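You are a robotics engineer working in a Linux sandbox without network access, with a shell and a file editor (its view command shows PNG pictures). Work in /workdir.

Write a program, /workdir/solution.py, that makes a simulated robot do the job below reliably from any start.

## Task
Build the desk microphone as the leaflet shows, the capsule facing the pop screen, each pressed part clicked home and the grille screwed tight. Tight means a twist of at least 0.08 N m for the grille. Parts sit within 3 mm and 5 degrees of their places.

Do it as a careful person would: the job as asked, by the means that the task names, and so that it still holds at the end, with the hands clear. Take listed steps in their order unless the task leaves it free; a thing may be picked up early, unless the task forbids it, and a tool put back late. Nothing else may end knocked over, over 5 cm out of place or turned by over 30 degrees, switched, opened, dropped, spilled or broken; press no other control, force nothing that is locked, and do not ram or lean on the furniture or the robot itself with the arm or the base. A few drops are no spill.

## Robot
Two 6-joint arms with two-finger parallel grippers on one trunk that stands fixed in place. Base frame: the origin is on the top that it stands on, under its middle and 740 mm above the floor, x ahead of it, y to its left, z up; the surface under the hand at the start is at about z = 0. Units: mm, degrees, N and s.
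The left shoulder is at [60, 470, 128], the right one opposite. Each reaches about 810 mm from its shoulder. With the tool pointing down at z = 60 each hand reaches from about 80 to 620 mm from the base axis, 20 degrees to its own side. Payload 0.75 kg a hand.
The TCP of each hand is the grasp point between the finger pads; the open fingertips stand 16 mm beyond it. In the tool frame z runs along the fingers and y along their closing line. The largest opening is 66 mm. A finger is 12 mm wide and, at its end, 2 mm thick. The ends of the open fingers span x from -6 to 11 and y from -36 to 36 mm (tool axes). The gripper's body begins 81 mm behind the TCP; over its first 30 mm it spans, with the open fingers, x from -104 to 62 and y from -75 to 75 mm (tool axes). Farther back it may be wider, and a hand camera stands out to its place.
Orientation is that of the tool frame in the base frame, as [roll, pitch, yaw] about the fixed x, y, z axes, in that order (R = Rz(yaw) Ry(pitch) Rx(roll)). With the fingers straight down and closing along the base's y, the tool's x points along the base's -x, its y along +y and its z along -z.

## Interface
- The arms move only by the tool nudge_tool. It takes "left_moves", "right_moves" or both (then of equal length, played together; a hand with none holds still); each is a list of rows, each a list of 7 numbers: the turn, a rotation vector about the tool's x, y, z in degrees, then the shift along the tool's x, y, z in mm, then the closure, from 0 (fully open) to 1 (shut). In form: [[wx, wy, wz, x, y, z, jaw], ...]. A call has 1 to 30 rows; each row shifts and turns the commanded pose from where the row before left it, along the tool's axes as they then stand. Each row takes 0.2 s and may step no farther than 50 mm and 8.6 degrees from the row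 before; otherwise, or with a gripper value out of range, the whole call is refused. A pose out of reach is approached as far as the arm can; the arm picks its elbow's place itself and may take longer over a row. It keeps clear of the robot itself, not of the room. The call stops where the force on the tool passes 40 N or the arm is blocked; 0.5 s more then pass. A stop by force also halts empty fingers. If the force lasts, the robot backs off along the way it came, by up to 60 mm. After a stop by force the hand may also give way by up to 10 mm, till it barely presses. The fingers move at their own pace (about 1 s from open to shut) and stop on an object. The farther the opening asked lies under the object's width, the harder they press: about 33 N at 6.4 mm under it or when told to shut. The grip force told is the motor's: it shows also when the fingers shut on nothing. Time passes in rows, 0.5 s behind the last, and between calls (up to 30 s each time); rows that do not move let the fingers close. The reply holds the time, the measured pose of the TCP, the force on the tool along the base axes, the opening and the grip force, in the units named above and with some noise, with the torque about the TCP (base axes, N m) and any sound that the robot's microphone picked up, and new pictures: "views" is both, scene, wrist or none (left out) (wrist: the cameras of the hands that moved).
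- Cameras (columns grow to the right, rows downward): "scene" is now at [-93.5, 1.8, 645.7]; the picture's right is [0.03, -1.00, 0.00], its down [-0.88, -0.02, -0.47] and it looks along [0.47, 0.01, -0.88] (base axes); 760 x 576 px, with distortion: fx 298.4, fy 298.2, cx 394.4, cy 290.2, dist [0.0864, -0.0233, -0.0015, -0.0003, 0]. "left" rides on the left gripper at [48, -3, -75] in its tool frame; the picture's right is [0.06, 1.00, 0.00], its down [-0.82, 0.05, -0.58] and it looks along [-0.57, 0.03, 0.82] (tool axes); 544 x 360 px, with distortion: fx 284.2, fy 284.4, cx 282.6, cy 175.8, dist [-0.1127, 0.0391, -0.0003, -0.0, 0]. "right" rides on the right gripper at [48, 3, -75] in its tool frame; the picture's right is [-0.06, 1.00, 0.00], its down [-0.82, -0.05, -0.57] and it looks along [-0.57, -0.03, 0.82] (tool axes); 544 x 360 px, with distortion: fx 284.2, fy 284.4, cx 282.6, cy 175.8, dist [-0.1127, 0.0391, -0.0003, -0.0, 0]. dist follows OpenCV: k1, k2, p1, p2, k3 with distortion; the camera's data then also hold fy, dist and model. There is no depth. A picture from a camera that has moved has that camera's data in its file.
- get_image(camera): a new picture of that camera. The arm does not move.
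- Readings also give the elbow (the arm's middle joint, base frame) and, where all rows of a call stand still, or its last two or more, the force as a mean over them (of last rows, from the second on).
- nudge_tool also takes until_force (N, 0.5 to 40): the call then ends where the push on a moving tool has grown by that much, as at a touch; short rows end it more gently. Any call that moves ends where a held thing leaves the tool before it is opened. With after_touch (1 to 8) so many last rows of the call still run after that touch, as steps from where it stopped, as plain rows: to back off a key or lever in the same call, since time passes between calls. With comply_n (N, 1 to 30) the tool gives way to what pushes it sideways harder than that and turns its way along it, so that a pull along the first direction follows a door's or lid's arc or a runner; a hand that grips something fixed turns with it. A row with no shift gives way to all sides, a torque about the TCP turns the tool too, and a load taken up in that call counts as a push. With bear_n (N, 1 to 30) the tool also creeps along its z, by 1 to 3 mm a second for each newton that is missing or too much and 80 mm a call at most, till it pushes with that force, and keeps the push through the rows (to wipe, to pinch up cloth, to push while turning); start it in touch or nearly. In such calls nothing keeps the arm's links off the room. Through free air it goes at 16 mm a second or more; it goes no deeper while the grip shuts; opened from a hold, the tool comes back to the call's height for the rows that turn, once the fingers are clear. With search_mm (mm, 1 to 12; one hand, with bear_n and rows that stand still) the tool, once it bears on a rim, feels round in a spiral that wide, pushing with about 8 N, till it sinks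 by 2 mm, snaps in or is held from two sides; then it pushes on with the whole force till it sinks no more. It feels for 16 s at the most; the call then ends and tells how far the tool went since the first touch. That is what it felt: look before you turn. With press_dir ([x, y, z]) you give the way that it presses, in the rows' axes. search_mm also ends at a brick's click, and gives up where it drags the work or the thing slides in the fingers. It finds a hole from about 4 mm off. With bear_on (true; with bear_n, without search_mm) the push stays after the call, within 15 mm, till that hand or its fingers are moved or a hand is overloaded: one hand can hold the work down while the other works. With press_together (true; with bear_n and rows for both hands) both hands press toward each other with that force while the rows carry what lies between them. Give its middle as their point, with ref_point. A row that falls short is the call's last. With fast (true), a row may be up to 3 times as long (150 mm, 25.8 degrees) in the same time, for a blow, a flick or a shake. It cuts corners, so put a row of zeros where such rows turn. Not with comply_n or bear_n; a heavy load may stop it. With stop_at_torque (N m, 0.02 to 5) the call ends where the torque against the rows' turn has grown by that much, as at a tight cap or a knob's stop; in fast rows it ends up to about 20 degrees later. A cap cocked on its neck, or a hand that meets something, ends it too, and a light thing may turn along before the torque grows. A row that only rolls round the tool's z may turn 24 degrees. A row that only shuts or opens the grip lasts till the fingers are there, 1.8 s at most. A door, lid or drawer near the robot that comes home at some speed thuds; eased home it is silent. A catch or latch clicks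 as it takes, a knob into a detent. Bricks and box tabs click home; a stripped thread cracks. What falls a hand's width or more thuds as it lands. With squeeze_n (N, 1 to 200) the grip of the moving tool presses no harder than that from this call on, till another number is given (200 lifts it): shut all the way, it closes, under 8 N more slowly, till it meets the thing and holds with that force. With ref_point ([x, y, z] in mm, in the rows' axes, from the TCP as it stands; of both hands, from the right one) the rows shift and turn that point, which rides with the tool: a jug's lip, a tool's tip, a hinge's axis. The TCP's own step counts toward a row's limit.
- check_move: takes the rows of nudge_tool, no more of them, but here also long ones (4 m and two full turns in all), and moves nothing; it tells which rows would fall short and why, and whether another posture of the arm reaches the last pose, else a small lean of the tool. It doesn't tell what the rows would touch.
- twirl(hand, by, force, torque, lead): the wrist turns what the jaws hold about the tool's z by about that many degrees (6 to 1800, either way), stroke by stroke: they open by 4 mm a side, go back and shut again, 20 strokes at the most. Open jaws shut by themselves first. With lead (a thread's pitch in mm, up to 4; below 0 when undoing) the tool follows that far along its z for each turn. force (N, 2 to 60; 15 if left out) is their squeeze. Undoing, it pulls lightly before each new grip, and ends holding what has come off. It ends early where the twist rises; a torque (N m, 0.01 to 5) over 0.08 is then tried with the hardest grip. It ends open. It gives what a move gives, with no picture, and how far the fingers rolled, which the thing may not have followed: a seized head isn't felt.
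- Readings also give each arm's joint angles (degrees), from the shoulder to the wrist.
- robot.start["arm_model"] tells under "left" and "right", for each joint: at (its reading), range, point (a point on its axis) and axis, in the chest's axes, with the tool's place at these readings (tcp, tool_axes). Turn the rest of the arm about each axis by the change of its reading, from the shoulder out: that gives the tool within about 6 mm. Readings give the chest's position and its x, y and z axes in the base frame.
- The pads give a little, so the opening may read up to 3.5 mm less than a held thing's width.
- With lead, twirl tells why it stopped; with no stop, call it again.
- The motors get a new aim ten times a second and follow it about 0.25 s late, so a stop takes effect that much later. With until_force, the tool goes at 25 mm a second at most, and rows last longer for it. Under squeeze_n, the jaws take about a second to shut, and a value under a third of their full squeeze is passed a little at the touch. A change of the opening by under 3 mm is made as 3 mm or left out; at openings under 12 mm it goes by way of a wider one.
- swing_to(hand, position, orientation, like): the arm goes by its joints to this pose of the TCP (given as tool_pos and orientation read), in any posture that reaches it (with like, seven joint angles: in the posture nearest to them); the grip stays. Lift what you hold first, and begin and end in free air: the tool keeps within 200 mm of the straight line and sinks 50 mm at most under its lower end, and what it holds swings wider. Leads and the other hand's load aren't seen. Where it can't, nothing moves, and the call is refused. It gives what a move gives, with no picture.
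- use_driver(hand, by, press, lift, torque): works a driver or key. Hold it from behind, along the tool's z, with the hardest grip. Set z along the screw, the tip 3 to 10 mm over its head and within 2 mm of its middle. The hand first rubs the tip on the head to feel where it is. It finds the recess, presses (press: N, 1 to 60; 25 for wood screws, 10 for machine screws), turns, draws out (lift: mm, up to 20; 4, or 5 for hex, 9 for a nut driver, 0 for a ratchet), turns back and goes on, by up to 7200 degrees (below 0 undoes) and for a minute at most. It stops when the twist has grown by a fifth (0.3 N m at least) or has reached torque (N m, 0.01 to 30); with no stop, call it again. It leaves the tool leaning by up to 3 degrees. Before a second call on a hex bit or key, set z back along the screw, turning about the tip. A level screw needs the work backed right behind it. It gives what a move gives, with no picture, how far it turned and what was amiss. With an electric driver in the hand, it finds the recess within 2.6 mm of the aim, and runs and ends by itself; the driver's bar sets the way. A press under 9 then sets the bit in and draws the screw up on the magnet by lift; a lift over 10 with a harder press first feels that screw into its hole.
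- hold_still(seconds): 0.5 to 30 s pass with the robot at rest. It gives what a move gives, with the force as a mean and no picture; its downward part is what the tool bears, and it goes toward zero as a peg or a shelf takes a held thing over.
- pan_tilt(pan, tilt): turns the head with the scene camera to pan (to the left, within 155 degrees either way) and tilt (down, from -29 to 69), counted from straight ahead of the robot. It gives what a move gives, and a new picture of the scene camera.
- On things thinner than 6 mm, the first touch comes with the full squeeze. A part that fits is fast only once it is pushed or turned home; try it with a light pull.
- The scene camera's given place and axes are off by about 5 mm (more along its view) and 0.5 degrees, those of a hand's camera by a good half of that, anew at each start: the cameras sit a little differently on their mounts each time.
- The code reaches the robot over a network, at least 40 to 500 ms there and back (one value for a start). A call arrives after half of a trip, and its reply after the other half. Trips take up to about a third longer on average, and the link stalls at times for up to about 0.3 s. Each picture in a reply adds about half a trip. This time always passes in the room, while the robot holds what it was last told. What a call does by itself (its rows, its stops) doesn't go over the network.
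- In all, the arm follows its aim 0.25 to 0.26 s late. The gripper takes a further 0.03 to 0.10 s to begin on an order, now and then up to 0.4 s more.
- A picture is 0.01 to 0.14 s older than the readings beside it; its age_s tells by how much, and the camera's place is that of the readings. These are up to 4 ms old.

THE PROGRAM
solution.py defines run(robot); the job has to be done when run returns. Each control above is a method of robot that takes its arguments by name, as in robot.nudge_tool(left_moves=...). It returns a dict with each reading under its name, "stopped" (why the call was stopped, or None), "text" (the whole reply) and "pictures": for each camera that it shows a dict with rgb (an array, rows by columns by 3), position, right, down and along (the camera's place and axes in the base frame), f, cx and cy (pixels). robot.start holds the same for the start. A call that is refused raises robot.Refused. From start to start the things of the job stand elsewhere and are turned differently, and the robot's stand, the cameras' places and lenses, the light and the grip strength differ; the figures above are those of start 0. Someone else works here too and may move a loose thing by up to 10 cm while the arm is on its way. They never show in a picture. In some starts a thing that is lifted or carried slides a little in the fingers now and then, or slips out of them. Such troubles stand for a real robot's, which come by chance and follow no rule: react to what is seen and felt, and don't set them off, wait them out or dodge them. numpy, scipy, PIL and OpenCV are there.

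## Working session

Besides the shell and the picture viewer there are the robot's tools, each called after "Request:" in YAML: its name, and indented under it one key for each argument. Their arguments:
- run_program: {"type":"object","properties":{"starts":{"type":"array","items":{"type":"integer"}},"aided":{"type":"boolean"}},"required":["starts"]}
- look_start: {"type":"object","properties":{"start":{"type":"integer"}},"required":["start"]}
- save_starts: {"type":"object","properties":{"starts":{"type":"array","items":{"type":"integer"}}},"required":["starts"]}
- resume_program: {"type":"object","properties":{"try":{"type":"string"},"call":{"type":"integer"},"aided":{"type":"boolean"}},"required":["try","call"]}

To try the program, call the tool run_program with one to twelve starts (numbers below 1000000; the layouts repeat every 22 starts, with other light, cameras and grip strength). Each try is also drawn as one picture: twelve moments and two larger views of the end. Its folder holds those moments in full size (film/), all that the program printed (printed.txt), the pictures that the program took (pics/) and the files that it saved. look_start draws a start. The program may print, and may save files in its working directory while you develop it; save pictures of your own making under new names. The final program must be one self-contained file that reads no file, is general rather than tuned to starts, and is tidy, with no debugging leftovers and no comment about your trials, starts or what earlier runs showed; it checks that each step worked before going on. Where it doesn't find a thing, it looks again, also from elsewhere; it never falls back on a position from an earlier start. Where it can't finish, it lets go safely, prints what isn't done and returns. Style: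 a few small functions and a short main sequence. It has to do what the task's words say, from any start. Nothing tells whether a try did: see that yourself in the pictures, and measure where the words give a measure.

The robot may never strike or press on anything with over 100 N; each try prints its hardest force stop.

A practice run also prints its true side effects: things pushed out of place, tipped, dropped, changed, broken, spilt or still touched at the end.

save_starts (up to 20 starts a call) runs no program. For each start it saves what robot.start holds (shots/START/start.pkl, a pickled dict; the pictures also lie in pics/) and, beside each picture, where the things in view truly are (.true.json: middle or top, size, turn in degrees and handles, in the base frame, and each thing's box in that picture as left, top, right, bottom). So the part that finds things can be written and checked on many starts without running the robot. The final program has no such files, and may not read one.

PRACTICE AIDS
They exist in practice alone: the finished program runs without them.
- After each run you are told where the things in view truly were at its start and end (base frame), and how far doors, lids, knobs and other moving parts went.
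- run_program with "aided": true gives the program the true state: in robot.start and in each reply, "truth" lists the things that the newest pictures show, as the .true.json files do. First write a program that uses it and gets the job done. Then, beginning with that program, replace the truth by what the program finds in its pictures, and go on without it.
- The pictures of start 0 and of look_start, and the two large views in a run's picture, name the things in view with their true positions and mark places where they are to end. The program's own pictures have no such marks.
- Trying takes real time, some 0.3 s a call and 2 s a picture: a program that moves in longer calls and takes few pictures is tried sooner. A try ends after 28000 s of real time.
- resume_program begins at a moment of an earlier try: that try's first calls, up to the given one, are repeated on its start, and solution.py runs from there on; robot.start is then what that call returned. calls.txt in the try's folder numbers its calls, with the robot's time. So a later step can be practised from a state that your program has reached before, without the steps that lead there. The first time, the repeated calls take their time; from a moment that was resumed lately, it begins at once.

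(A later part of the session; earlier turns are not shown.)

View /workdir/tmp/m1.png

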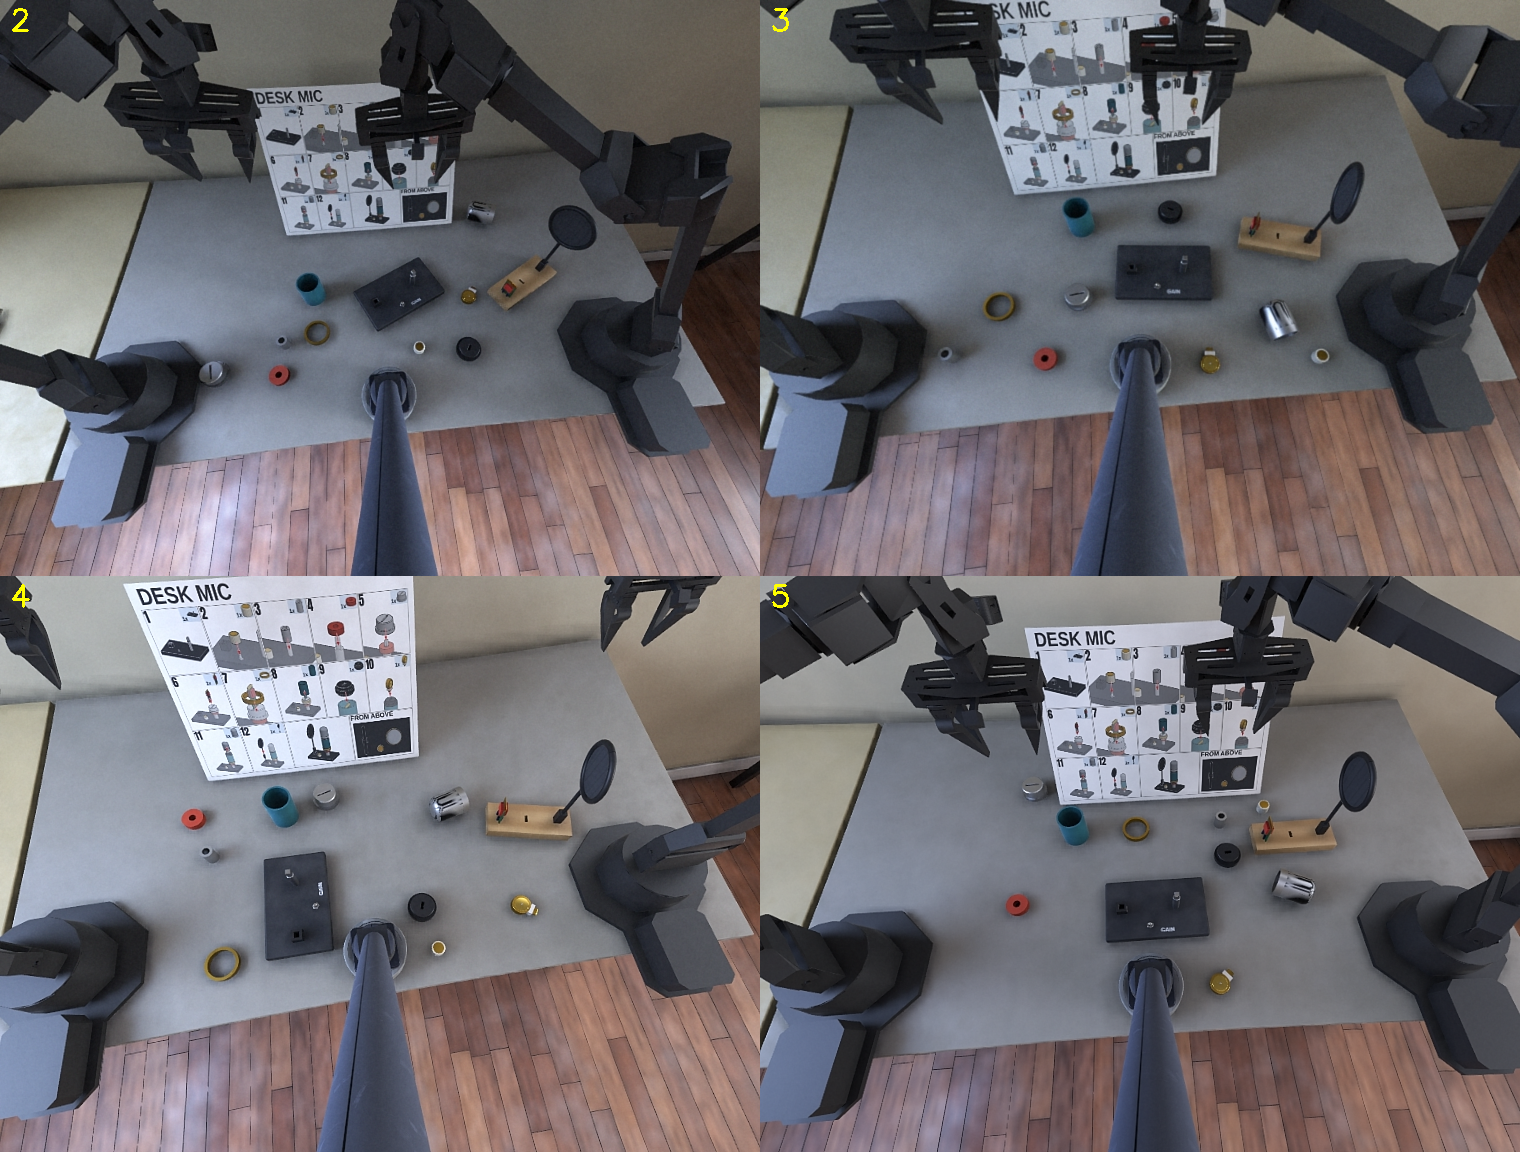

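View /workdir/tmp/m2.png

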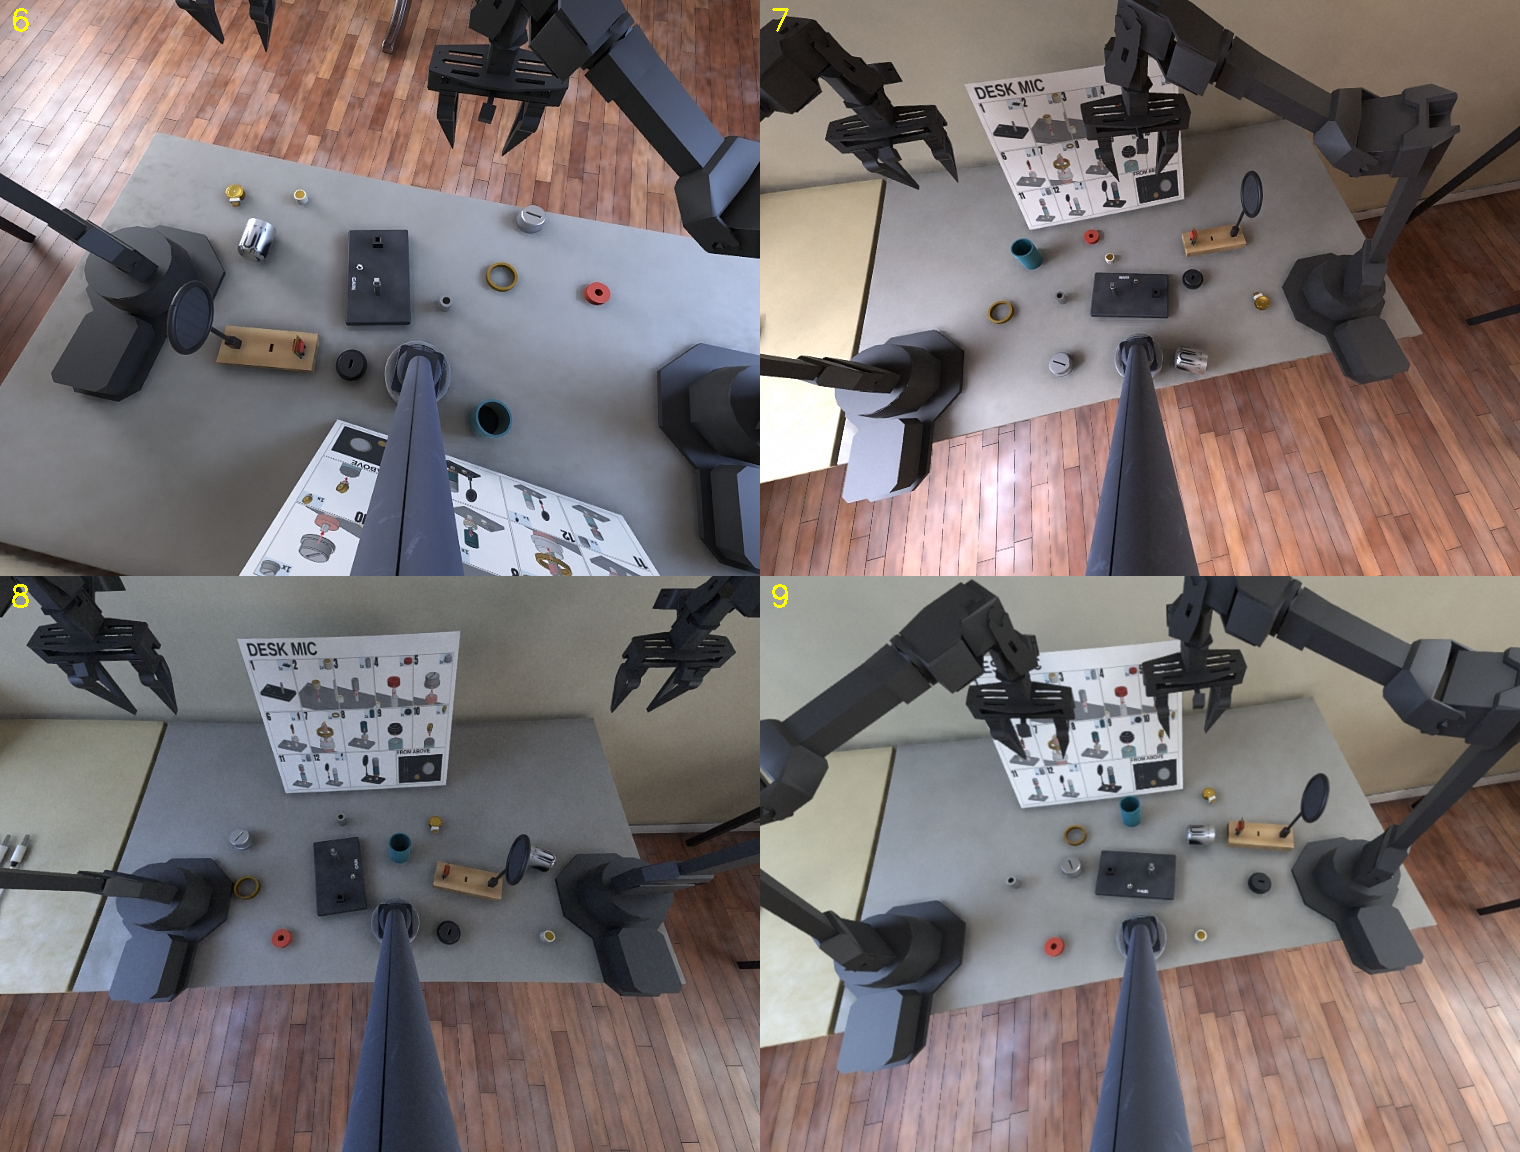

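```bash
cd /workdir; mkdir -p dev; cat > dev/lib0.py <<'E'
import numpy as np, cv2, pickle, time
from scipy.spatial.transform import Rotation as Rot
np.set_printoptions(precision=1, suppress=True, linewidth=200)
def unit(v):
    v=np.asarray(v,float); return v/np.linalg.norm(v)
def frame(z,x):
    z=unit(z); x=np.asarray(x,float); x=unit(x-z*(x@z)); return np.column_stack([x,np.cross(z,x),z])
class Arm:
    def __init__(s,robot,side,r=None):
        s.robot=robot; s.side=side; s.jaw=0.0; s.read(r or robot.start); s.cp,s.cR=s.p.copy(),s.R.copy()
    def read(s,r):
        s.r=r
        s.p=np.array(r[s.side+'_tool_pos']); s.R=Rot.from_euler('xyz',r[s.side+'_orientation'],degrees=True).as_matrix()
        s.f=np.array(r[s.side+'_contact_force']); s.q=np.array(r[s.side+'_joint angles']); s.open=r[s.side+'_opening']
    def rows(s,p,R,jaw,step=40,astep=8):
        d=p-s.cp; w=Rot.from_matrix(s.cR.T@R).as_rotvec()
        n=max(1,int(np.ceil(max(np.linalg.norm(d)/step,np.degrees(np.linalg.norm(w))/astep))))
        out=[];Rk=s.cR.copy();dR=Rot.from_rotvec(w/n).as_matrix()
        for k in range(n):
            out.append(list(np.degrees(w/n))+list(Rk.T@d/n)+[jaw]); Rk=Rk@dR
        return [[float(v) for v in r] for r in out]
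    def go(s,p,R=None,jaw=None,step=40,views=None,still=0,**kw):
        p=np.asarray(p,float); R=s.cR if R is None else R
        if jaw is not None: s.jaw=jaw
        rows=s.rows(p,R,s.jaw,step)+[[0,0,0,0,0,0,s.jaw]]*still
        while rows:
            k=dict(kw)
            if views and len(rows)<=30: k['views']=views
            r=s.robot.nudge_tool(**{s.side+'_moves':rows[:30]},**k); rows=rows[30:]
            if r['stopped']: print('STOP',r['stopped']); break
        s.read(r); s.cp,s.cR=p.copy(),R.copy()
        print(s.side,'t',r['time'],'err',s.p-p,np.degrees(Rot.from_matrix(s.R@R.T).as_rotvec()),'f',s.f,'q',s.q)
        return r
E
cat dev/lib0.py > solution.py; cat >> solution.py <<'E'
def run(robot):
    import os,sys
    print(os.getcwd(),os.listdir('.'),sys.version,os.cpu_count())
    L=Arm(robot,'left');Rr=Arm(robot,'right')
    Rr.go([300,-300,350])
    a=np.radians(52); z=np.array([np.cos(a),0,-np.sin(a)])
    R=frame(z,[-1,0,0])
    b=np.radians(36); v=np.array([np.cos(b),0,-np.sin(b)])
    up=np.array([np.sin(np.radians(27)),0,np.cos(np.radians(27))])
    first=True
    for arm,ys in ((L,[140,30]),(Rr,[-110])):
        for y in ys:
            for h in (225,140,55):
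                t=np.array([414,y,0])+up*h
                cam=t-v*165
                p=cam-R@np.array([48,0,-75])
                r=arm.go(p,R,views='wrist')
                if first: print(r['text']); first=False
        arm.go([280,300 if arm is L else -300,350])
E
```

```text
(no output)
```

Request:
run_program:
  starts: [2]
  aided: true

```text
start 2: the program ran to its end; ended at 22 s after 12 calls; force stops 0; side effects: none; picture: runs/004_start2/film.png
truly, at the start (base frame, mm): microphone foot middle [223.0, -43.0, 37.0], turned -64.0 degrees; stem tube middle [130.0, 208.0, 15.0], turned -135.0 degrees; rubber damper middle [66.0, 215.0, 6.0], turned 34.0 degrees; brass band middle [148.0, 142.0, 5.0], turned 110.0 degrees; body sleeve middle [240.0, 150.0, 32.0], turned 99.0 degrees; gain knob middle [91.0, -71.0, 9.0], turned 125.0 degrees; bottom cup middle [83.0, 338.0, 13.0], turned 100.0 degrees; circuit board middle [191.0, -277.0, 37.0], turned -59.0 degrees; capsule deck middle [77.0, -172.0, 12.0], turned 61.0 degrees; capsule middle [202.0, -203.0, 6.0], turned 142.0 degrees; grille middle [420.0, -271.0, 25.0], turned 66.0 degrees; pop screen middle [245.0, -368.0, 109.0], turned -59.0 degrees; microphone leaflet middle [510.0, 9.0, 133.0], turned -91.0 degrees; parts rack middle [219.0, -325.0, 10.0], turned -59.0 degrees
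truly, at the end (base frame, mm): microphone foot middle [223.0, -43.0, 37.0], turned -64.0 degrees; stem tube middle [130.0, 208.0, 15.0], turned -135.0 degrees; rubber damper middle [66.0, 215.0, 6.0], turned 34.0 degrees; brass band middle [148.0, 142.0, 5.0], turned 110.0 degrees; body sleeve middle [240.0, 150.0, 32.0], turned 99.0 degrees; gain knob middle [91.0, -71.0, 9.0], turned 125.0 degrees; bottom cup middle [83.0, 338.0, 13.0], turned 100.0 degrees; circuit board middle [191.0, -277.0, 37.0], turned -59.0 degrees; capsule deck middle [77.0, -172.0, 12.0], turned 61.0 degrees; capsule middle [202.0, -203.0, 6.0], turned 142.0 degrees; grille middle [420.0, -271.0, 25.0], turned 66.0 degrees; pop screen middle [245.0, -368.0, 109.0], turned -59.0 degrees; parts rack middle [219.0, -325.0, 10.0], turned -59.0 degrees; microphone leaflet middle [510.0, 9.0, 133.0], turned -91.0 degrees
/workdir/runs/004_start2 ['.link', 'solution.py', 'printed.txt', 'pics'] 3.13.15 (main, Aug  5 2026, 12:25:43) [GCC 15.3.0] 2
right t 2.1 err [ 2.9  1.9 -2.4] [ 0.3  0.3 -0.1] f [2.4 1.7 2.7] q [ 35.1  -7.    0.   74.6   0.3 113.   35.2]
left t 3.8 err [-4.2  0.9  1.8] [-0.3  0.8 -0.1] f [-1.5  3.5 -2.1] q [ 49.4  14.6   0.   70.5 -28.8  70.8  53.1]
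time: 3.8
left_tool_pos: [462.5, 140.9, 269.7]
left_orientation: [-179.6, 37.2, -179.9]
left_contact_force: [-1.5, 3.5, -2.1]
left_moment: [0.04, 0.09, 0.01]
left_opening: 66.0
left_grasp_force: 0.1
left_joint angles: [49.4, 14.6, 0.0, 70.5, -28.8, 70.8, 53.1]
left_elbow: [147.0, 369.0, 403.0]
right_tool_pos: [303.0, -299.7, 347.9]
right_orientation: [-179.8, -0.7, -180.0]
right_contact_force: [3.0, 1.4, 1.7]
right_moment: [0.07, -0.07, -0.02]
right_opening: 66.0
right_grasp_force: 0.1
right_joint angles: [34.9, -7.2, 0.0, 74.7, 0.3, 113.1, 35.0]
right_elbow: [78.0, -458.0, 433.0]
left joints allow a turn about the tool's z of: [220.0, -120.0]
chest position: [-0.0, 0.0, 127.9]
chest axes: [[1.0, 0.0, 0.0], [0.0, 1.0, 0.0], [0.0, 0.0, 1.0]]
head pan, tilt: [-5.9, 63.0]
left t 5.2 err [ 2.1 -0.3 -9.7] [1.  1.1 0.2] f [ 2.9 -2.7  1.1] q [ 53.1  12.7   0.   89.9 -34.8  59.   66.4]
left t 6.7 err [ 1.6 -0.1 -0.6] [0.2 0.3 0.3] f [ 1.2 -2.1 -0.6] q [ 57.7  12.5   0.  104.1 -42.7  50.   82.2]
left t 8.8 err [-2.3 -0.1  1.6] [-0.1 -0.1 -0.4] f [-2.6  4.4 -1.9] q [ 57.3  41.6   0.   26.  -31.1  89.3  50.9]
left t 10.3 err [  1.5  -2.4 -17.9] [1.5 1.1 0.1] f [ 3.2 -4.9  0.8] q [ 60.8  32.6   0.   60.2 -34.2  71.8  66.8]
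left t 11.7 err [  0.7  -0.2 -14.6] [1.4 0.8 0.1] f [ 2.9 -5.7 -0.7] q [ 64.8  31.1   0.   77.  -39.1  61.7  80.4]
left t 14.5 err [ 1.3 -3.1 -6.1] [ 0.5  0.2 -0.2] f [ 0.7 -1.2 -1.8] q [ 60.3 -28.1   0.  102.5 -32.4  85.7  56.5]
right t 16.7 err [-3.8 -5.9  1.9] [ 0.   0.9 -0.4] f [-2.8 -3.2 -2.3] q [ 51.5  19.5   0.   63.2 -29.5  74.5  54. ]
right t 18.1 err [  1.1   0.1 -10.9] [-1.   1.2 -0.3] f [2.1 3.8 0.5] q [ 55.5  17.3   0.   83.3 -34.7  62.2  67.3]
right t 19.7 err [ 1.1 -0.2 -1.7] [-0.3  0.5 -0.3] f [0.  3.7 0.5] q [ 60.   17.    0.   97.6 -41.6  53.1  82.2]
right t 22.4 err [ 1.4  0.6 -5.1] [-0.3  0.3  0.2] f [-0.5  1.  -2.2] q [ 59.8 -28.5   0.  102.5 -32.1  85.7  56.1]
```

```bash
cd /workdir; ls -a runs/004_start2 runs/004_start2/pics runs/004_start2/film; cat runs/004_start2/calls.txt | cut -c1-200; python3 - <<'E'
import cv2,glob,numpy as np
fs=sorted(f for f in glob.glob('runs/004_start2/pics/*.png') if '000' not in f)
print(fs)
ims=[cv2.imread(f)[::-1,::-1] for f in fs]
cv2.imwrite('tmp/a.png',np.hstack([np.vstack(ims[k:k+3]) for k in (0,3,6)]))
E
```

```text
runs/004_start2:
.
..
calls.txt
film
film.png
pics
printed.txt
solution.py

runs/004_start2/film:
.
..
00_0s.png
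01_0s.png
02_5s.png
03_5s.png
04_10s.png
05_10s.png
06_17s.png
07_17s.png
08_22s.png
09_22s.png
10_22s.png
11_22s.png

runs/004_start2/pics:
.
..
000_left.json
000_left.png
000_right.json
000_right.png
000_scene.json
000_scene.png
002_left.json
002_left.png
003_left.json
003_left.png
005_left.json
005_left.png
006_left.json
006_left.png
007_left.json
007_left.png
009_left.json
009_left.png
011_right.json
011_right.png
013_right.json
013_right.png
014_right.json
014_right.png
1 2.1 s nudge_tool
2 3.8 s nudge_tool
3 5.2 s nudge_tool
4 6.7 s nudge_tool
5 8.8 s nudge_tool
6 10.3 s nudge_tool
7 11.7 s nudge_tool
8 14.5 s nudge_tool
9 16.7 s nudge_tool
10 18.1 s nudge_tool
11 19.7 s nudge_tool
12 22.4 s nudge_tool
['runs/004_start2/pics/002_left.png', 'runs/004_start2/pics/003_left.png', 'runs/004_start2/pics/005_left.png', 'runs/004_start2/pics/006_left.png', 'runs/004_start2/pics/007_left.png', 'runs/004_start2/pics/009_left.png', 'runs/004_start2/pics/011_right.png', 'runs/004_start2/pics/013_right.png', 'runs/004_start2/pics/014_right.png']
```

View /workdir/tmp/a.png

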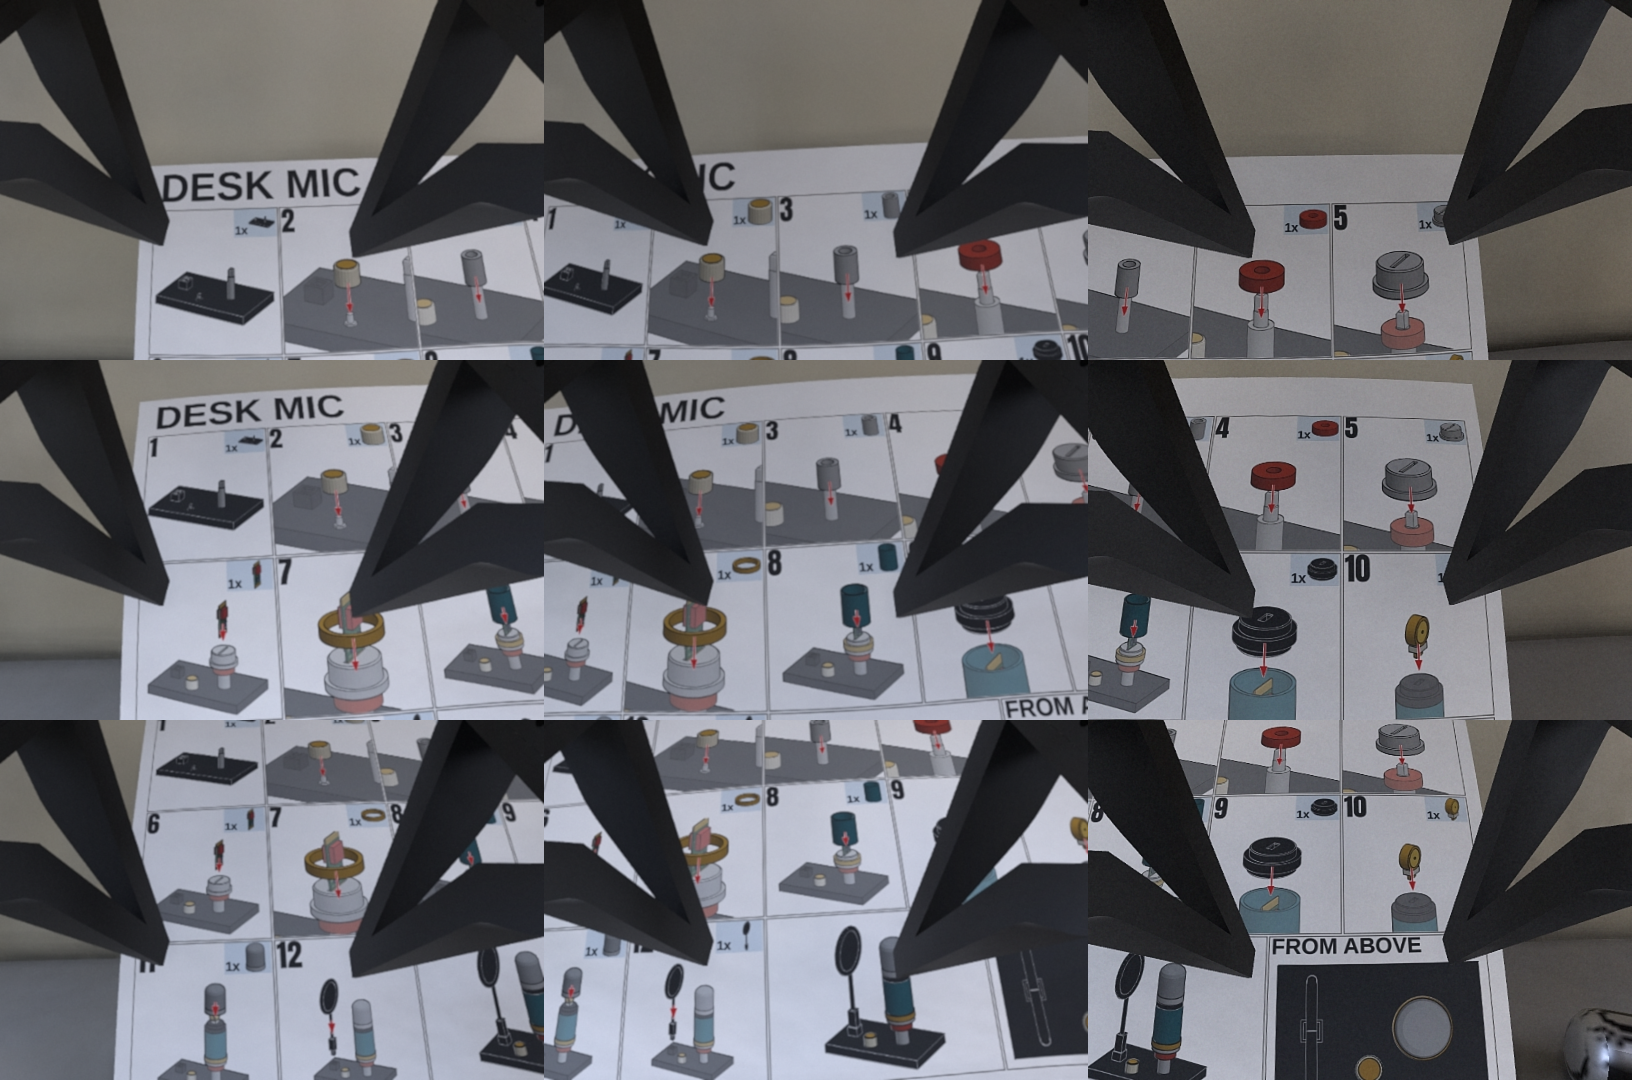

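```bash
cd /workdir; cat dev/lib0.py > solution.py; cat >> solution.py <<'E'
def look(arm,t,az,el,dist,off=15):
    a=np.radians(el+off); h=np.array([np.cos(np.radians(az)),np.sin(np.radians(az)),0])
    z=h*np.cos(a)+np.array([0,0,-np.sin(a)]); x=-h*np.sin(a)+np.array([0,0,-np.cos(a)])
    R=frame(z,x); b=np.radians(el); v=h*np.cos(b)+np.array([0,0,-np.sin(b)])
    p=np.array(t)-v*dist-R@np.array([48,0,-75])
    return p,R
def run(robot):
    L=Arm(robot,'left');Rr=Arm(robot,'right')
    Rr.go([300,-300,350])
    up=np.array([np.sin(np.radians(27)),0,np.cos(np.radians(27))])
    for arm,pts in ((L,[(175,205),(90,205),(175,125),(90,125),(175,45)]),(Rr,[(-150,205),(-150,125),(-70,125),(-150,45),(-30,45)])):
        for y,h in pts:
            t=np.array([414,y,0])+up*h
            p,R=look(arm,t,0,30,122,17)
            r=arm.go(p,R,views='wrist')
        arm.go([280,300 if arm is L else -300,350])
E
```

```text
(no output)
```

Request:
run_program:
  starts: [2]

```text
start 2: the program ran to its end; ended at 23 s after 13 calls; force stops 0; side effects: none; picture: runs/005_start2/film.png
truly, at the start (base frame, mm): microphone foot middle [223.0, -43.0, 37.0], turned -64.0 degrees; stem tube middle [130.0, 208.0, 15.0], turned -135.0 degrees; rubber damper middle [66.0, 215.0, 6.0], turned 34.0 degrees; brass band middle [148.0, 142.0, 5.0], turned 110.0 degrees; body sleeve middle [240.0, 150.0, 32.0], turned 99.0 degrees; gain knob middle [91.0, -71.0, 9.0], turned 125.0 degrees; bottom cup middle [83.0, 338.0, 13.0], turned 100.0 degrees; circuit board middle [191.0, -277.0, 37.0], turned -59.0 degrees; capsule deck middle [77.0, -172.0, 12.0], turned 61.0 degrees; capsule middle [202.0, -203.0, 6.0], turned 142.0 degrees; grille middle [420.0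, -271.0, 25.0], turned 66.0 degrees; pop screen middle [245.0, -368.0, 109.0], turned -59.0 degrees; microphone leaflet middle [510.0, 9.0, 133.0], turned -91.0 degrees; parts rack middle [219.0, -325.0, 10.0], turned -59.0 degrees
truly, at the end (base frame, mm): microphone foot middle [223.0, -43.0, 37.0], turned -64.0 degrees; stem tube middle [130.0, 208.0, 15.0], turned -135.0 degrees; rubber damper middle [66.0, 215.0, 6.0], turned 34.0 degrees; brass band middle [148.0, 142.0, 5.0], turned 110.0 degrees; body sleeve middle [240.0, 150.0, 32.0], turned 99.0 degrees; gain knob middle [91.0, -71.0, 9.0], turned 125.0 degrees; bottom cup middle [83.0, 338.0, 13.0], turned 100.0 degrees; circuit board middle [191.0, -277.0, 37.0], turned -59.0 degrees; capsule deck middle [77.0, -172.0, 12.0], turned 61.0 degrees; capsule middle [202.0, -203.0, 6.0], turned 142.0 degrees; grille middle [420.0, -271.0, 25.0], turned 66.0 degrees; pop screen middle [245.0, -368.0, 109.0], turned -59.0 degrees; parts rack middle [219.0, -325.0, 10.0], turned -59.0 degrees
right t 2.0 err [ 3.2  2.  -2.1] [ 0.2  0.4 -0. ] f [2.4 1.7 2.7] q [ 35.2  -6.8   0.   74.3   0.2 113.2  35.1]
left t 4.2 err [-1.  -1.2  6.9] [-0.7 -0.  -0.2] f [1.  0.4 1. ] q [ 45.3  10.9   0.   86.1 -35.6  55.   59. ]
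left t 5.6 err [-1.   2.5  1.4] [-0.3  0.2 -0.3] f [-2.8  3.  -1.4] q [ 52.3  23.8   0.   67.9 -36.5  63.8  61.4]
left t 7.1 err [ 0.5 -3.2 -8.9] [0.7 1.1 0. ] f [ 2.7 -3.  -0.8] q [ 49.3  12.    0.  101.4 -44.9  46.5  75. ]
left t 8.5 err [-0.4  2.8  1.8] [-0.3 -0.1  0. ] f [-1.8  2.5 -0.2] q [ 55.9  21.8   0.   85.  -43.7  54.5  76.3]
left t 9.9 err [-0.6 -3.1 -8.9] [0.7 0.8 0. ] f [ 1.9 -2.9 -1.1] q [ 53.7  15.    0.  112.9 -57.8  40.3  95.5]
left t 12.6 err [-0.2 -1.4 -5. ] [0.4 0.1 0. ] f [-1.5 -0.3 -1.7] q [ 64.  -30.1   0.  105.8 -38.1  84.1  60.9]
right t 14.7 err [-3.5 -5.3  2.3] [ 0.3  1.  -0.3] f [-2.1 -2.4 -0.7] q [ 47.3  14.    0.   82.3 -35.5  57.9  60. ]
right t 16.0 err [ 1.6 -1.5 -2.7] [-0.1  0.8 -0.4] f [ 1.5  2.2 -0.4] q [ 51.   14.3   0.   96.9 -44.2  49.   75.4]
right t 17.2 err [-0.8 -4.2  3. ] [ 0.5 -0.  -0. ] f [-2.6 -3.3 -0.4] q [ 57.2  24.7   0.   80.1 -42.9  56.8  75.7]
right t 18.7 err [-0.9  1.5 -8.1] [-0.7  0.8 -0.2] f [ 2.2  3.8 -0.4] q [ 55.8  17.9   0.  108.2 -55.7  42.8  94.4]
right t 20.1 err [-0.5 -3.9  3.7] [ 0.4 -0.1  0.1] f [-1.5 -3.2  0.4] q [ 63.4  32.6   0.   81.1 -48.1  54.7  88.3]
right t 23.1 err [-0.7  2.3 -6.1] [-0.3  0.1  0.2] f [ 0.5 -0.7 -1.7] q [ 64.1 -30.2   0.  106.1 -38.   83.8  61. ]
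```

```bash
cd /workdir; python3 - <<'E'
import cv2,glob,numpy as np
fs=sorted(f for f in glob.glob('runs/005_start2/pics/*.png') if '000' not in f)
ims=[cv2.resize(cv2.imread(f)[::-1,::-1][170:,110:430],None,fx=2.2,fy=2.2,interpolation=cv2.INTER_CUBIC) for f in fs]
ims=[np.clip(i*1.5,0,255).astype(np.uint8) for i in ims]
sel=[ims[k] for k in (1,5,3,7,6,9)]
cv2.imwrite('tmp/a.png',np.vstack([np.hstack(sel[k:k+2]) for k in (0,2,4)]))
E
```

```text
(no output)
```

View /workdir/tmp/a.png

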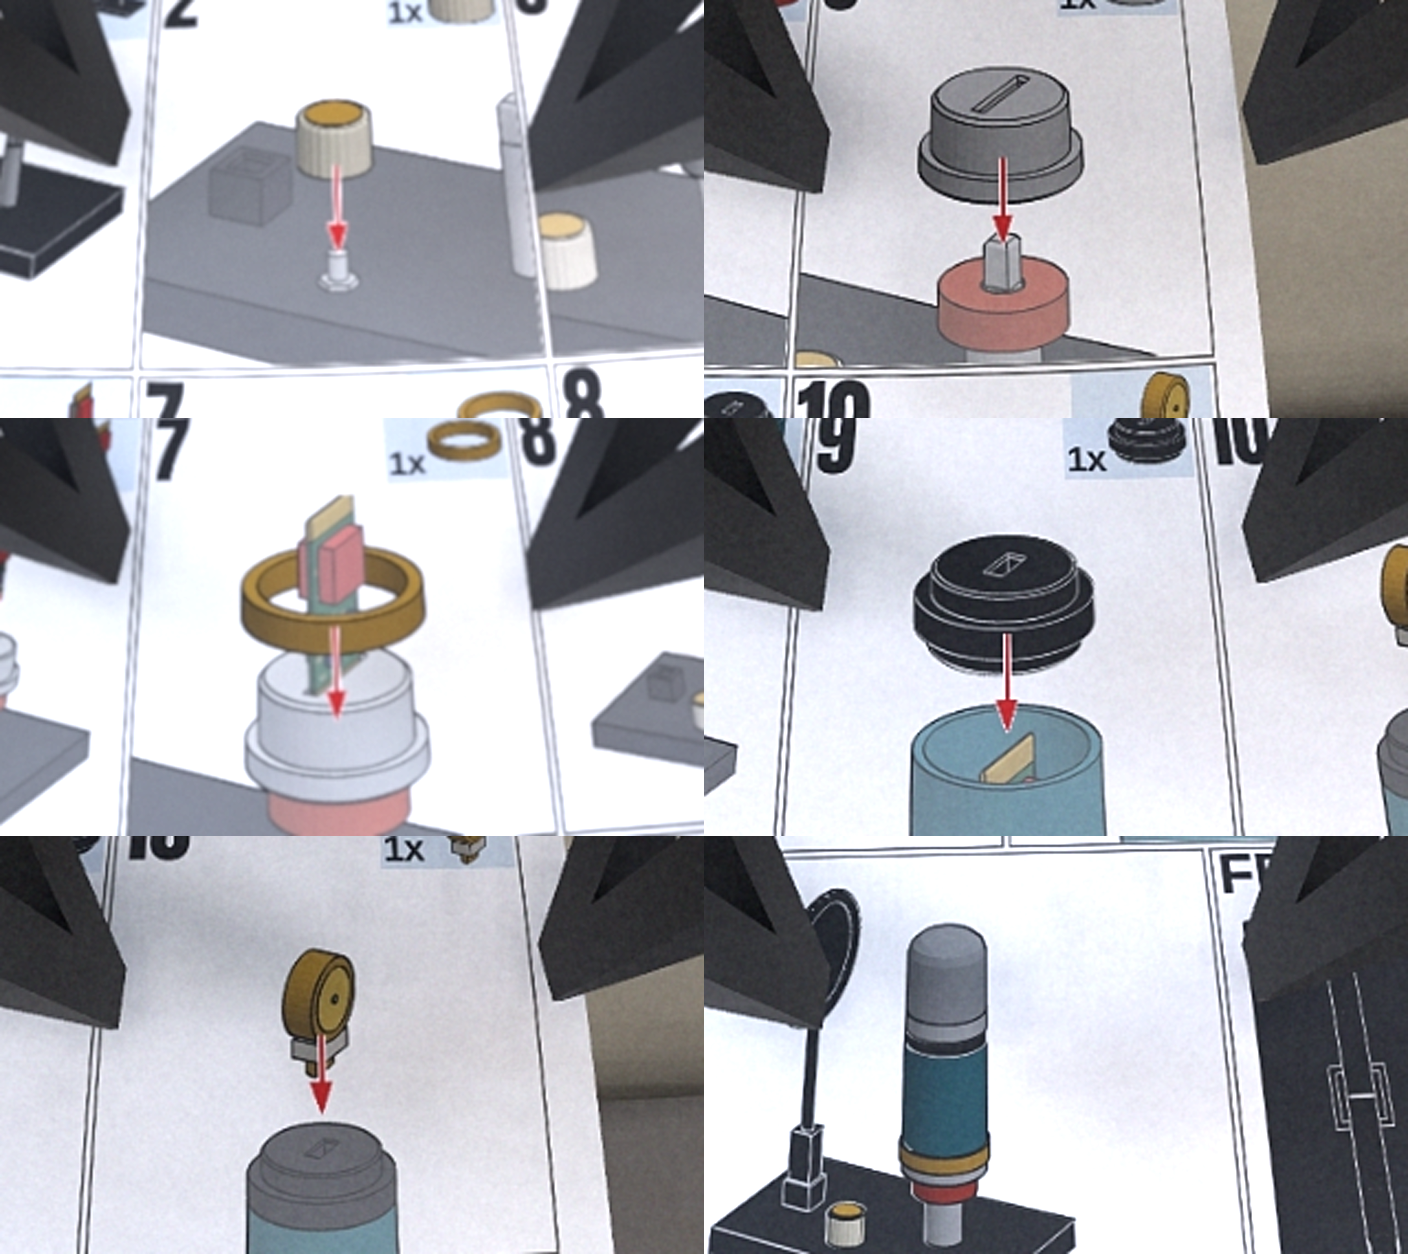

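```bash
cd /workdir; cat >> dev/lib0.py <<'E'
def look(t,az,el,dist,off=20):
    a=np.radians(el+off); h=np.array([np.cos(np.radians(az)),np.sin(np.radians(az)),0])
    z=h*np.cos(a)+np.array([0,0,-np.sin(a)]); x=-h*np.sin(a)+np.array([0,0,-np.cos(a)])
    R=frame(z,x); b=np.radians(el); v=h*np.cos(b)+np.array([0,0,-np.sin(b)])
    p=np.array(t)-v*dist-R@np.array([48,0,-75])
    return p,R
class Rec:
    def __init__(s,robot): s._r=robot; s.log=[('start',{},robot.start)]; s.start=robot.start; s.Refused=robot.Refused
    def __getattr__(s,n):
        f=getattr(s._r,n)
        def g(**k):
            r=f(**k); s.log.append((n,k,r)); return r
        return g
    def save(s): pickle.dump(s.log,open('log.pkl','wb'))
E
cat dev/lib0.py > solution.py; cat >> solution.py <<'E'
def run(robot):
    robot=Rec(robot)
    T={t['name']:t for t in robot.start['truth']} if isinstance(robot.start['truth'],list) else None
    print(robot.start['truth'])
    L=Arm(robot,'left');Rr=Arm(robot,'right')
    Rr.go([300,-300,350])
    for arm,pts in ((L,[((130,208,15),-60),((66,215,6),-80),((148,142,5),-70),((240,150,40),-60),((83,338,13),-70),((223,-43,20),-70)]),(Rr,[((91,-71,9),70),((77,-172,12),80),((202,-203,6),70),((191,-277,50),70),((420,-271,25),20),((223,-43,20),70)])):
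        for t,az in pts:
            for da,el in ((0,72),(-20 if arm is Rr else 20,48)):
                p,R=look(t,az+da,el,(210 if abs(t[1])<50 else 125),24)
                if t[1]<-200 and t[0]<400 and el<60: p,R=look(t,110,el,125,24)
                arm.go([p[0],p[1],max(arm.cp[2],150)],R)
                r=arm.go(p,R,views='wrist')
                arm.go(p+[0,0,80])
        arm.go([280,300 if arm is L else -300,350],frame([0,0,-1],[-1,0,0]))
    print(r['truth'])
    robot.save()
E
```

```text
(no output)
```

Request:
run_program:
  starts: [2]
  aided: true

```text
start 2: the program ran to its end; ended at 116 s after 75 calls; force stops 1, the hardest at 47 N; side effects: none; picture: runs/006_start2/film.png
truly, at the start (base frame, mm): microphone foot middle [223.0, -43.0, 37.0], turned -64.0 degrees; stem tube middle [130.0, 208.0, 15.0], turned -135.0 degrees; rubber damper middle [66.0, 215.0, 6.0], turned 34.0 degrees; brass band middle [148.0, 142.0, 5.0], turned 110.0 degrees; body sleeve middle [240.0, 150.0, 32.0], turned 99.0 degrees; gain knob middle [91.0, -71.0, 9.0], turned 125.0 degrees; bottom cup middle [83.0, 338.0, 13.0], turned 100.0 degrees; circuit board middle [191.0, -277.0, 37.0], turned -59.0 degrees; capsule deck middle [77.0, -172.0, 12.0], turned 61.0 degrees; capsule middle [202.0, -203.0, 6.0], turned 142.0 degrees; grille middle [420.0, -271.0, 25.0], turned 66.0 degrees; pop screen middle [245.0, -368.0, 109.0], turned -59.0 degrees; microphone leaflet middle [510.0, 9.0, 133.0], turned -91.0 degrees; parts rack middle [219.0, -325.0, 10.0], turned -59.0 degrees
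truly, at the end (base frame, mm): microphone foot middle [223.0, -43.0, 37.0], turned -64.0 degrees; stem tube middle [130.0, 208.0, 15.0], turned -135.0 degrees; rubber damper middle [66.0, 215.0, 6.0], turned 34.0 degrees; brass band middle [148.0, 142.0, 5.0], turned 110.0 degrees; body sleeve middle [240.0, 150.0, 32.0], turned 99.0 degrees; gain knob middle [91.0, -71.0, 9.0], turned 125.0 degrees; bottom cup middle [83.0, 338.0, 13.0], turned 100.0 degrees; circuit board middle [191.0, -277.0, 37.0], turned -59.0 degrees; capsule deck middle [77.0, -172.0, 12.0], turned 61.0 degrees; capsule middle [202.0, -203.0, 6.0], turned 142.0 degrees; grille middle [420.0, -271.0, 25.0], turned 66.0 degrees; pop screen middle [245.0, -368.0, 109.0], turned -59.0 degrees; parts rack middle [219.0, -325.0, 10.0], turned -59.0 degrees; microphone leaflet middle [510.0, 9.0, 133.0], turned -91.0 degrees
2.9 -28.5  73. ] [ 2.  -2.5 -5. ] f [-1.7 -5.  -3.1] q [ 66.7  15.2   0.   57.2  -1.5 110.9   1.1]
right t 110.9 err [ 11.3 -20.4  64.5] [ 0.5 -2.  -4.5] f [0.3 2.9 2. ] q [ 75.6  -7.7   0.   90.2 -10.8  81.   30.1]
right t 112.3 err [ 12.2 -20.5  75.2] [ 2.1 -2.4 -4.4] f [-0.5  0.7  0.8] q [ 75.5  -8.3   0.  108.4 -12.1  62.1  33.9]
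right t 113.8 err [ 12.1 -22.1  59.7] [ 0.4 -2.2 -5. ] f [ 0.2  0.3 -2.3] q [ 75.6  -8.4   0.   95.7 -11.3  76.3  31.4]
right t 115.9 err [-14.5 -35.9  66.8] [ 2.4 -2.7 -4.1] f [-1.4 -0.9 -3.4] q [ 32.8 -12.2   0.   64.7   0.6 123.9  37.2]
[{'name': 'microphone foot', 'centre': [223.0, -43.0, 37.0], 'size': [180.0, 110.0, 74.0], 'yaw': -64.0, 'tilt': 0, 'foot_top_z': [0.0, 74.0]}, {'name': 'stem tube', 'centre': [130.0, 208.0, 15.0], 'size': [22.0, 22.0, 29.0], 'yaw': -135.0, 'tilt': 0, 'foot_top_z': [0.0, 29.0]}, {'name': 'rubber damper', 'centre': [66.0, 215.0, 6.0], 'size': [38.0, 38.0, 12.0], 'yaw': 34.0, 'tilt': 0, 'foot_top_z': [0.0, 12.0]}, {'name': 'brass band', 'centre': [148.0, 142.0, 5.0], 'size': [53.0, 53.0, 10.0], 'yaw': 110.0, 'tilt': 0, 'foot_top_z': [0.0, 10.0]}, {'name': 'body sleeve', 'centre': [240.0, 150.0, 32.0], 'size': [50.0, 50.0, 63.0], 'yaw': 99.0, 'tilt': 0, 'foot_top_z': [0.0, 63.0]}, {'name': 'gain knob', 'centre': [91.0, -71.0, 9.0], 'size': [23.0, 23.0, 17.0], 'yaw': 125.0, 'tilt': 0, 'foot_top_z': [0.0, 17.0]}, {'name': 'bottom cup', 'centre': [83.0, 338.0, 13.0], 'size': [50.0, 50.0, 26.0], 'yaw': 100.0, 'tilt': 0, 'foot_top_z': [0.0, 26.0]}, {'name': 'circuit board', 'centre': [191.0, -277.0, 37.0], 'size': [12.0, 26.0, 62.0], 'yaw': -59.0, 'tilt': 0, 'foot_top_z': [6.0, 69.0]}, {'name': 'capsule deck', 'centre': [77.0, -172.0, 12.0], 'size': [50.0, 50.0, 24.0], 'yaw': 61.0, 'tilt': 0, 'foot_top_z': [0.0, 24.0]}, {'name': 'capsule', 'centre': [202.0, -203.0, 6.0], 'size': [12.0, 32.0, 45.0], 'yaw': 142.0, 'tilt': 90, 'foot_top_z': [0.0, 12.0]}, {'name': 'grille', 'centre': [420.0, -271.0, 25.0], 'size': [50.0, 50.0, 65.0], 'yaw': 66.0, 'tilt': 90, 'foot_top_z': [0.0, 50.0]}, {'name': 'pop screen', 'centre': [245.0, -368.0, 109.0], 'size':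 [14.0, 93.0, 206.0], 'yaw': -59.0, 'tilt': 0, 'foot_top_z': [6.0, 212.0]}, {'name': 'parts rack', 'centre': [219.0, -325.0, 10.0], 'size': [150.0, 60.0, 20.0], 'yaw': -59.0, 'tilt': 0, 'foot_top_z': [0.0, 20.0]}, {'name': 'microphone leaflet', 'centre': [510.0, 9.0, 133.0], 'size': [420.0, 193.0, 265.0], 'yaw': -91.0, 'tilt': 0, 'foot_top_z': [0.0, 265.0]}]
```

```bash
cd /workdir; grep -v "^\[{" runs/006_start2/printed.txt | awk 'NR%3==0 || /STOP/' | cut -c1-160; grep -n -A3 -B1 STOP runs/006_start2/printed.txt | cut -c1-300;  python3 - <<'E'
import cv2,glob,numpy as np
fs=sorted(f for f in glob.glob('runs/006_start2/pics/*.png') if '000' not in f)
print(len(fs))
ims=[cv2.imread(f)[::-1,::-1] for f in fs]
ims=[np.clip(i*1.3,0,255).astype(np.uint8)[120:,90:450] for i in ims]
cv2.imwrite('tmp/a.png',np.vstack([np.hstack(ims[k:k+4]) for k in range(0,24,4)]))
E
```

```text
left t 6.5 err [-0.3 -1.4  5. ] [-0.8 -0.7 -0. ] f [0.5 0.  1.5] q [ 74.4  -2.8   0.  127.8   1.2  59.9  13.7]
left t 10.7 err [ 0.7 -2.2  5. ] [-0.8 -0.9  0.3] f [ 0.3 -0.3  1.2] q [ 87.5 -15.2   0.  144.  -22.   40.1  63.3]
left t 15.4 err [ 1.1 -2.9  4.7] [-0.8 -0.6 -0.1] f [-1.   0.4  0.2] q [ 88.2  -3.9   0.  131.4   0.3  57.7   7.9]
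left t 19.5 err [ 0.9 -3.1  4.9] [-0.6 -0.5 -0.2] f [0.  0.3 1. ] q [ 99.8 -17.8   0.  148.5 -20.4  36.5  54.7]
left t 23.8 err [ 1.  -2.2  6.6] [-0.6 -0.5 -0. ] f [ 0.2 -0.8  1.9] q [ 74.9   9.9   0.  113.1   0.1  62.4   4.7]
left t 28.0 err [ 0.8 -2.4  6.8] [-0.6 -0.6  0.2] f [-0.7 -0.3  1.1] q [ 82.   -3.1   0.  133.2 -17.4  35.2  45.2]
left t 31.9 err [ 0.2 -2.6  6.9] [-0.6 -0.7  0.2] f [ 0.6 -0.7  1.4] q [ 60.9  11.2   0.  103.6  -0.2  70.4   1.1]
left t 36.0 err [ 0.8 -2.6  7.2] [-0.7 -0.5 -0.1] f [ 0.1 -0.3  1.9] q [ 66.   -3.4   0.  125.2 -11.9  41.8  33.7]
left t 40.5 err [ 1.1 -3.2  4.4] [-1.  -0.8  0.2] f [-0.1  0.3  0.7] q [ 79.3 -29.7   0.  152.5   0.4  62.1   9.2]
left t 44.5 err [-0.3 -0.1 55.6] [-1.1 -0.6  0.2] f [0.8 0.4 1.1] q [111.9 -57.4   0.  156.2 -17.5  72.5  66.1]
left t 49.5 err [ 0.8 -2.6 44.1] [ 1.2 -0.2 -0.1] f [ 1.6 -5.4  0.9] q [ 72.6  44.2   0.   30.2  -0.3 112.7   2.4]
left t 53.7 err [-0.3  1.4  0. ] [-0.4 -0.5 -0.2] f [0.4 0.  1.3] q [ 79.5  14.1   0.   94.5 -11.   55.7  34.2]
right t 60.2 err [ 13.  -18.8   2.4] [ 0.8 -1.  -5. ] f [-0.7 -5.2 -4.5] q [ 82.9  16.6   0.   42.8   1.2 125.5  18.5]
right t 65.3 err [ 14.9 -13.4  -6.4] [-0.6 -0.6 -4.8] f [0.5 4.2 0.4] q [ 91.5  -2.1   0.  110.8 -15.5  60.3  52.6]
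right t 69.6 err [  6.8 -13.8  -7.8] [-0.3 -1.  -4.7] f [ 0.3  0.  -1.4] q [ 85.2  -7.    0.  114.9   0.1  78.3   9.8]
right t 73.8 err [  6.1 -11.6  -2.6] [-0.2 -0.9 -4.8] f [-0.3  3.   0.9] q [ 95.7 -22.7   0.  130.3 -14.4  59.6  46.2]
right t 78.2 err [  1.4 -24.6   0.1] [ 1.5 -0.9 -4.4] f [-1.9 -2.6 -0.9] q [ 60.   -9.4   0.  115.7  -0.8  78.   -5.5]
right t 82.7 err [  2.8 -22.9  -1.6] [ 0.1 -0.3 -4.4] f [2.2 2.3 0.6] q [ 45.9 -20.3   0.  128.1  17.1  63.7 -66.2]
right t 87.2 err [ -3.2 -22.9  -4.9] [ 0.5 -0.1 -4.4] f [-0.4 -0.3 -1.7] q [ 54.1 -21.5   0.  128.   -1.   79.  -11.3]
right t 91.5 err [ -2.4 -21.6  -0.6] [ 0.8 -0.6 -4.5] f [2.  1.2 0.9] q [ 32.9 -34.2   0.  134.1  18.1  74.4 -76.9]
STOP stopped in row 3 (right hand): the force on the tool passed its limit at 47 N (the readings are from after the stop); the commanded pose is now the measure
right t 94.4 err [ -3.7 -22.5  59. ] [ 1.9 -1.5 -4.6] f [-0.9  0.6 -1.3] q [ 32.4 -36.3   0.  124.6  18.   84.2 -74.1]
right t 100.2 err [ -1.9 -39.7  60. ] [ 1.5 -0.5 -4.5] f [-0.4  0.  -1.7] q [23.  10.   0.  82.   1.9 93.   7.4]
right t 104.3 err [ -2.8 -38.8  60.6] [ 1.2 -1.1 -4.7] f [ 0.4  0.3 -2.7] q [ 30.2  -6.8   0.  104.9 -10.6  65.9  38. ]
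right t 109.4 err [ 12.9 -28.5  73. ] [ 2.  -2.5 -5. ] f [-1.7 -5.  -3.1] q [ 66.7  15.2   0.   57.2  -1.5 110.9   1.1]
right t 113.8 err [ 12.1 -22.1  59.7] [ 0.4 -2.2 -5. ] f [ 0.2  0.3 -2.3] q [ 75.6  -8.4   0.   95.7 -11.3  76.3  31.4]
61-right t 91.5 err [ -2.4 -21.6  -0.6] [ 0.8 -0.6 -4.5] f [2.  1.2 0.9] q [ 32.9 -34.2   0.  134.1  18.1  74.4 -76.9]
62:STOP stopped in row 3 (right hand): the force on the tool passed its limit at 47 N (the readings are from after the stop); the commanded pose is now the measured one
63-right t 93.2 err [  0.4 -20.4  62.6] [ 2.3 -2.5 -4.8] f [-0.4 -0.3  4.1] q [ 32.6 -34.4   0.  138.3  18.9  68.3 -79.1]
64-right t 94.4 err [ -3.7 -22.5  59. ] [ 1.9 -1.5 -4.6] f [-0.9  0.6 -1.3] q [ 32.4 -36.3   0.  124.6  18.   84.2 -74.1]
65-right t 97.6 err [ -6.1 -40.6  73. ] [ 2.3 -2.  -4.2] f [-4.3 -0.5 -2.1] q [23.1  8.1  0.  77.7  2.  97.4  7.3]
24
```

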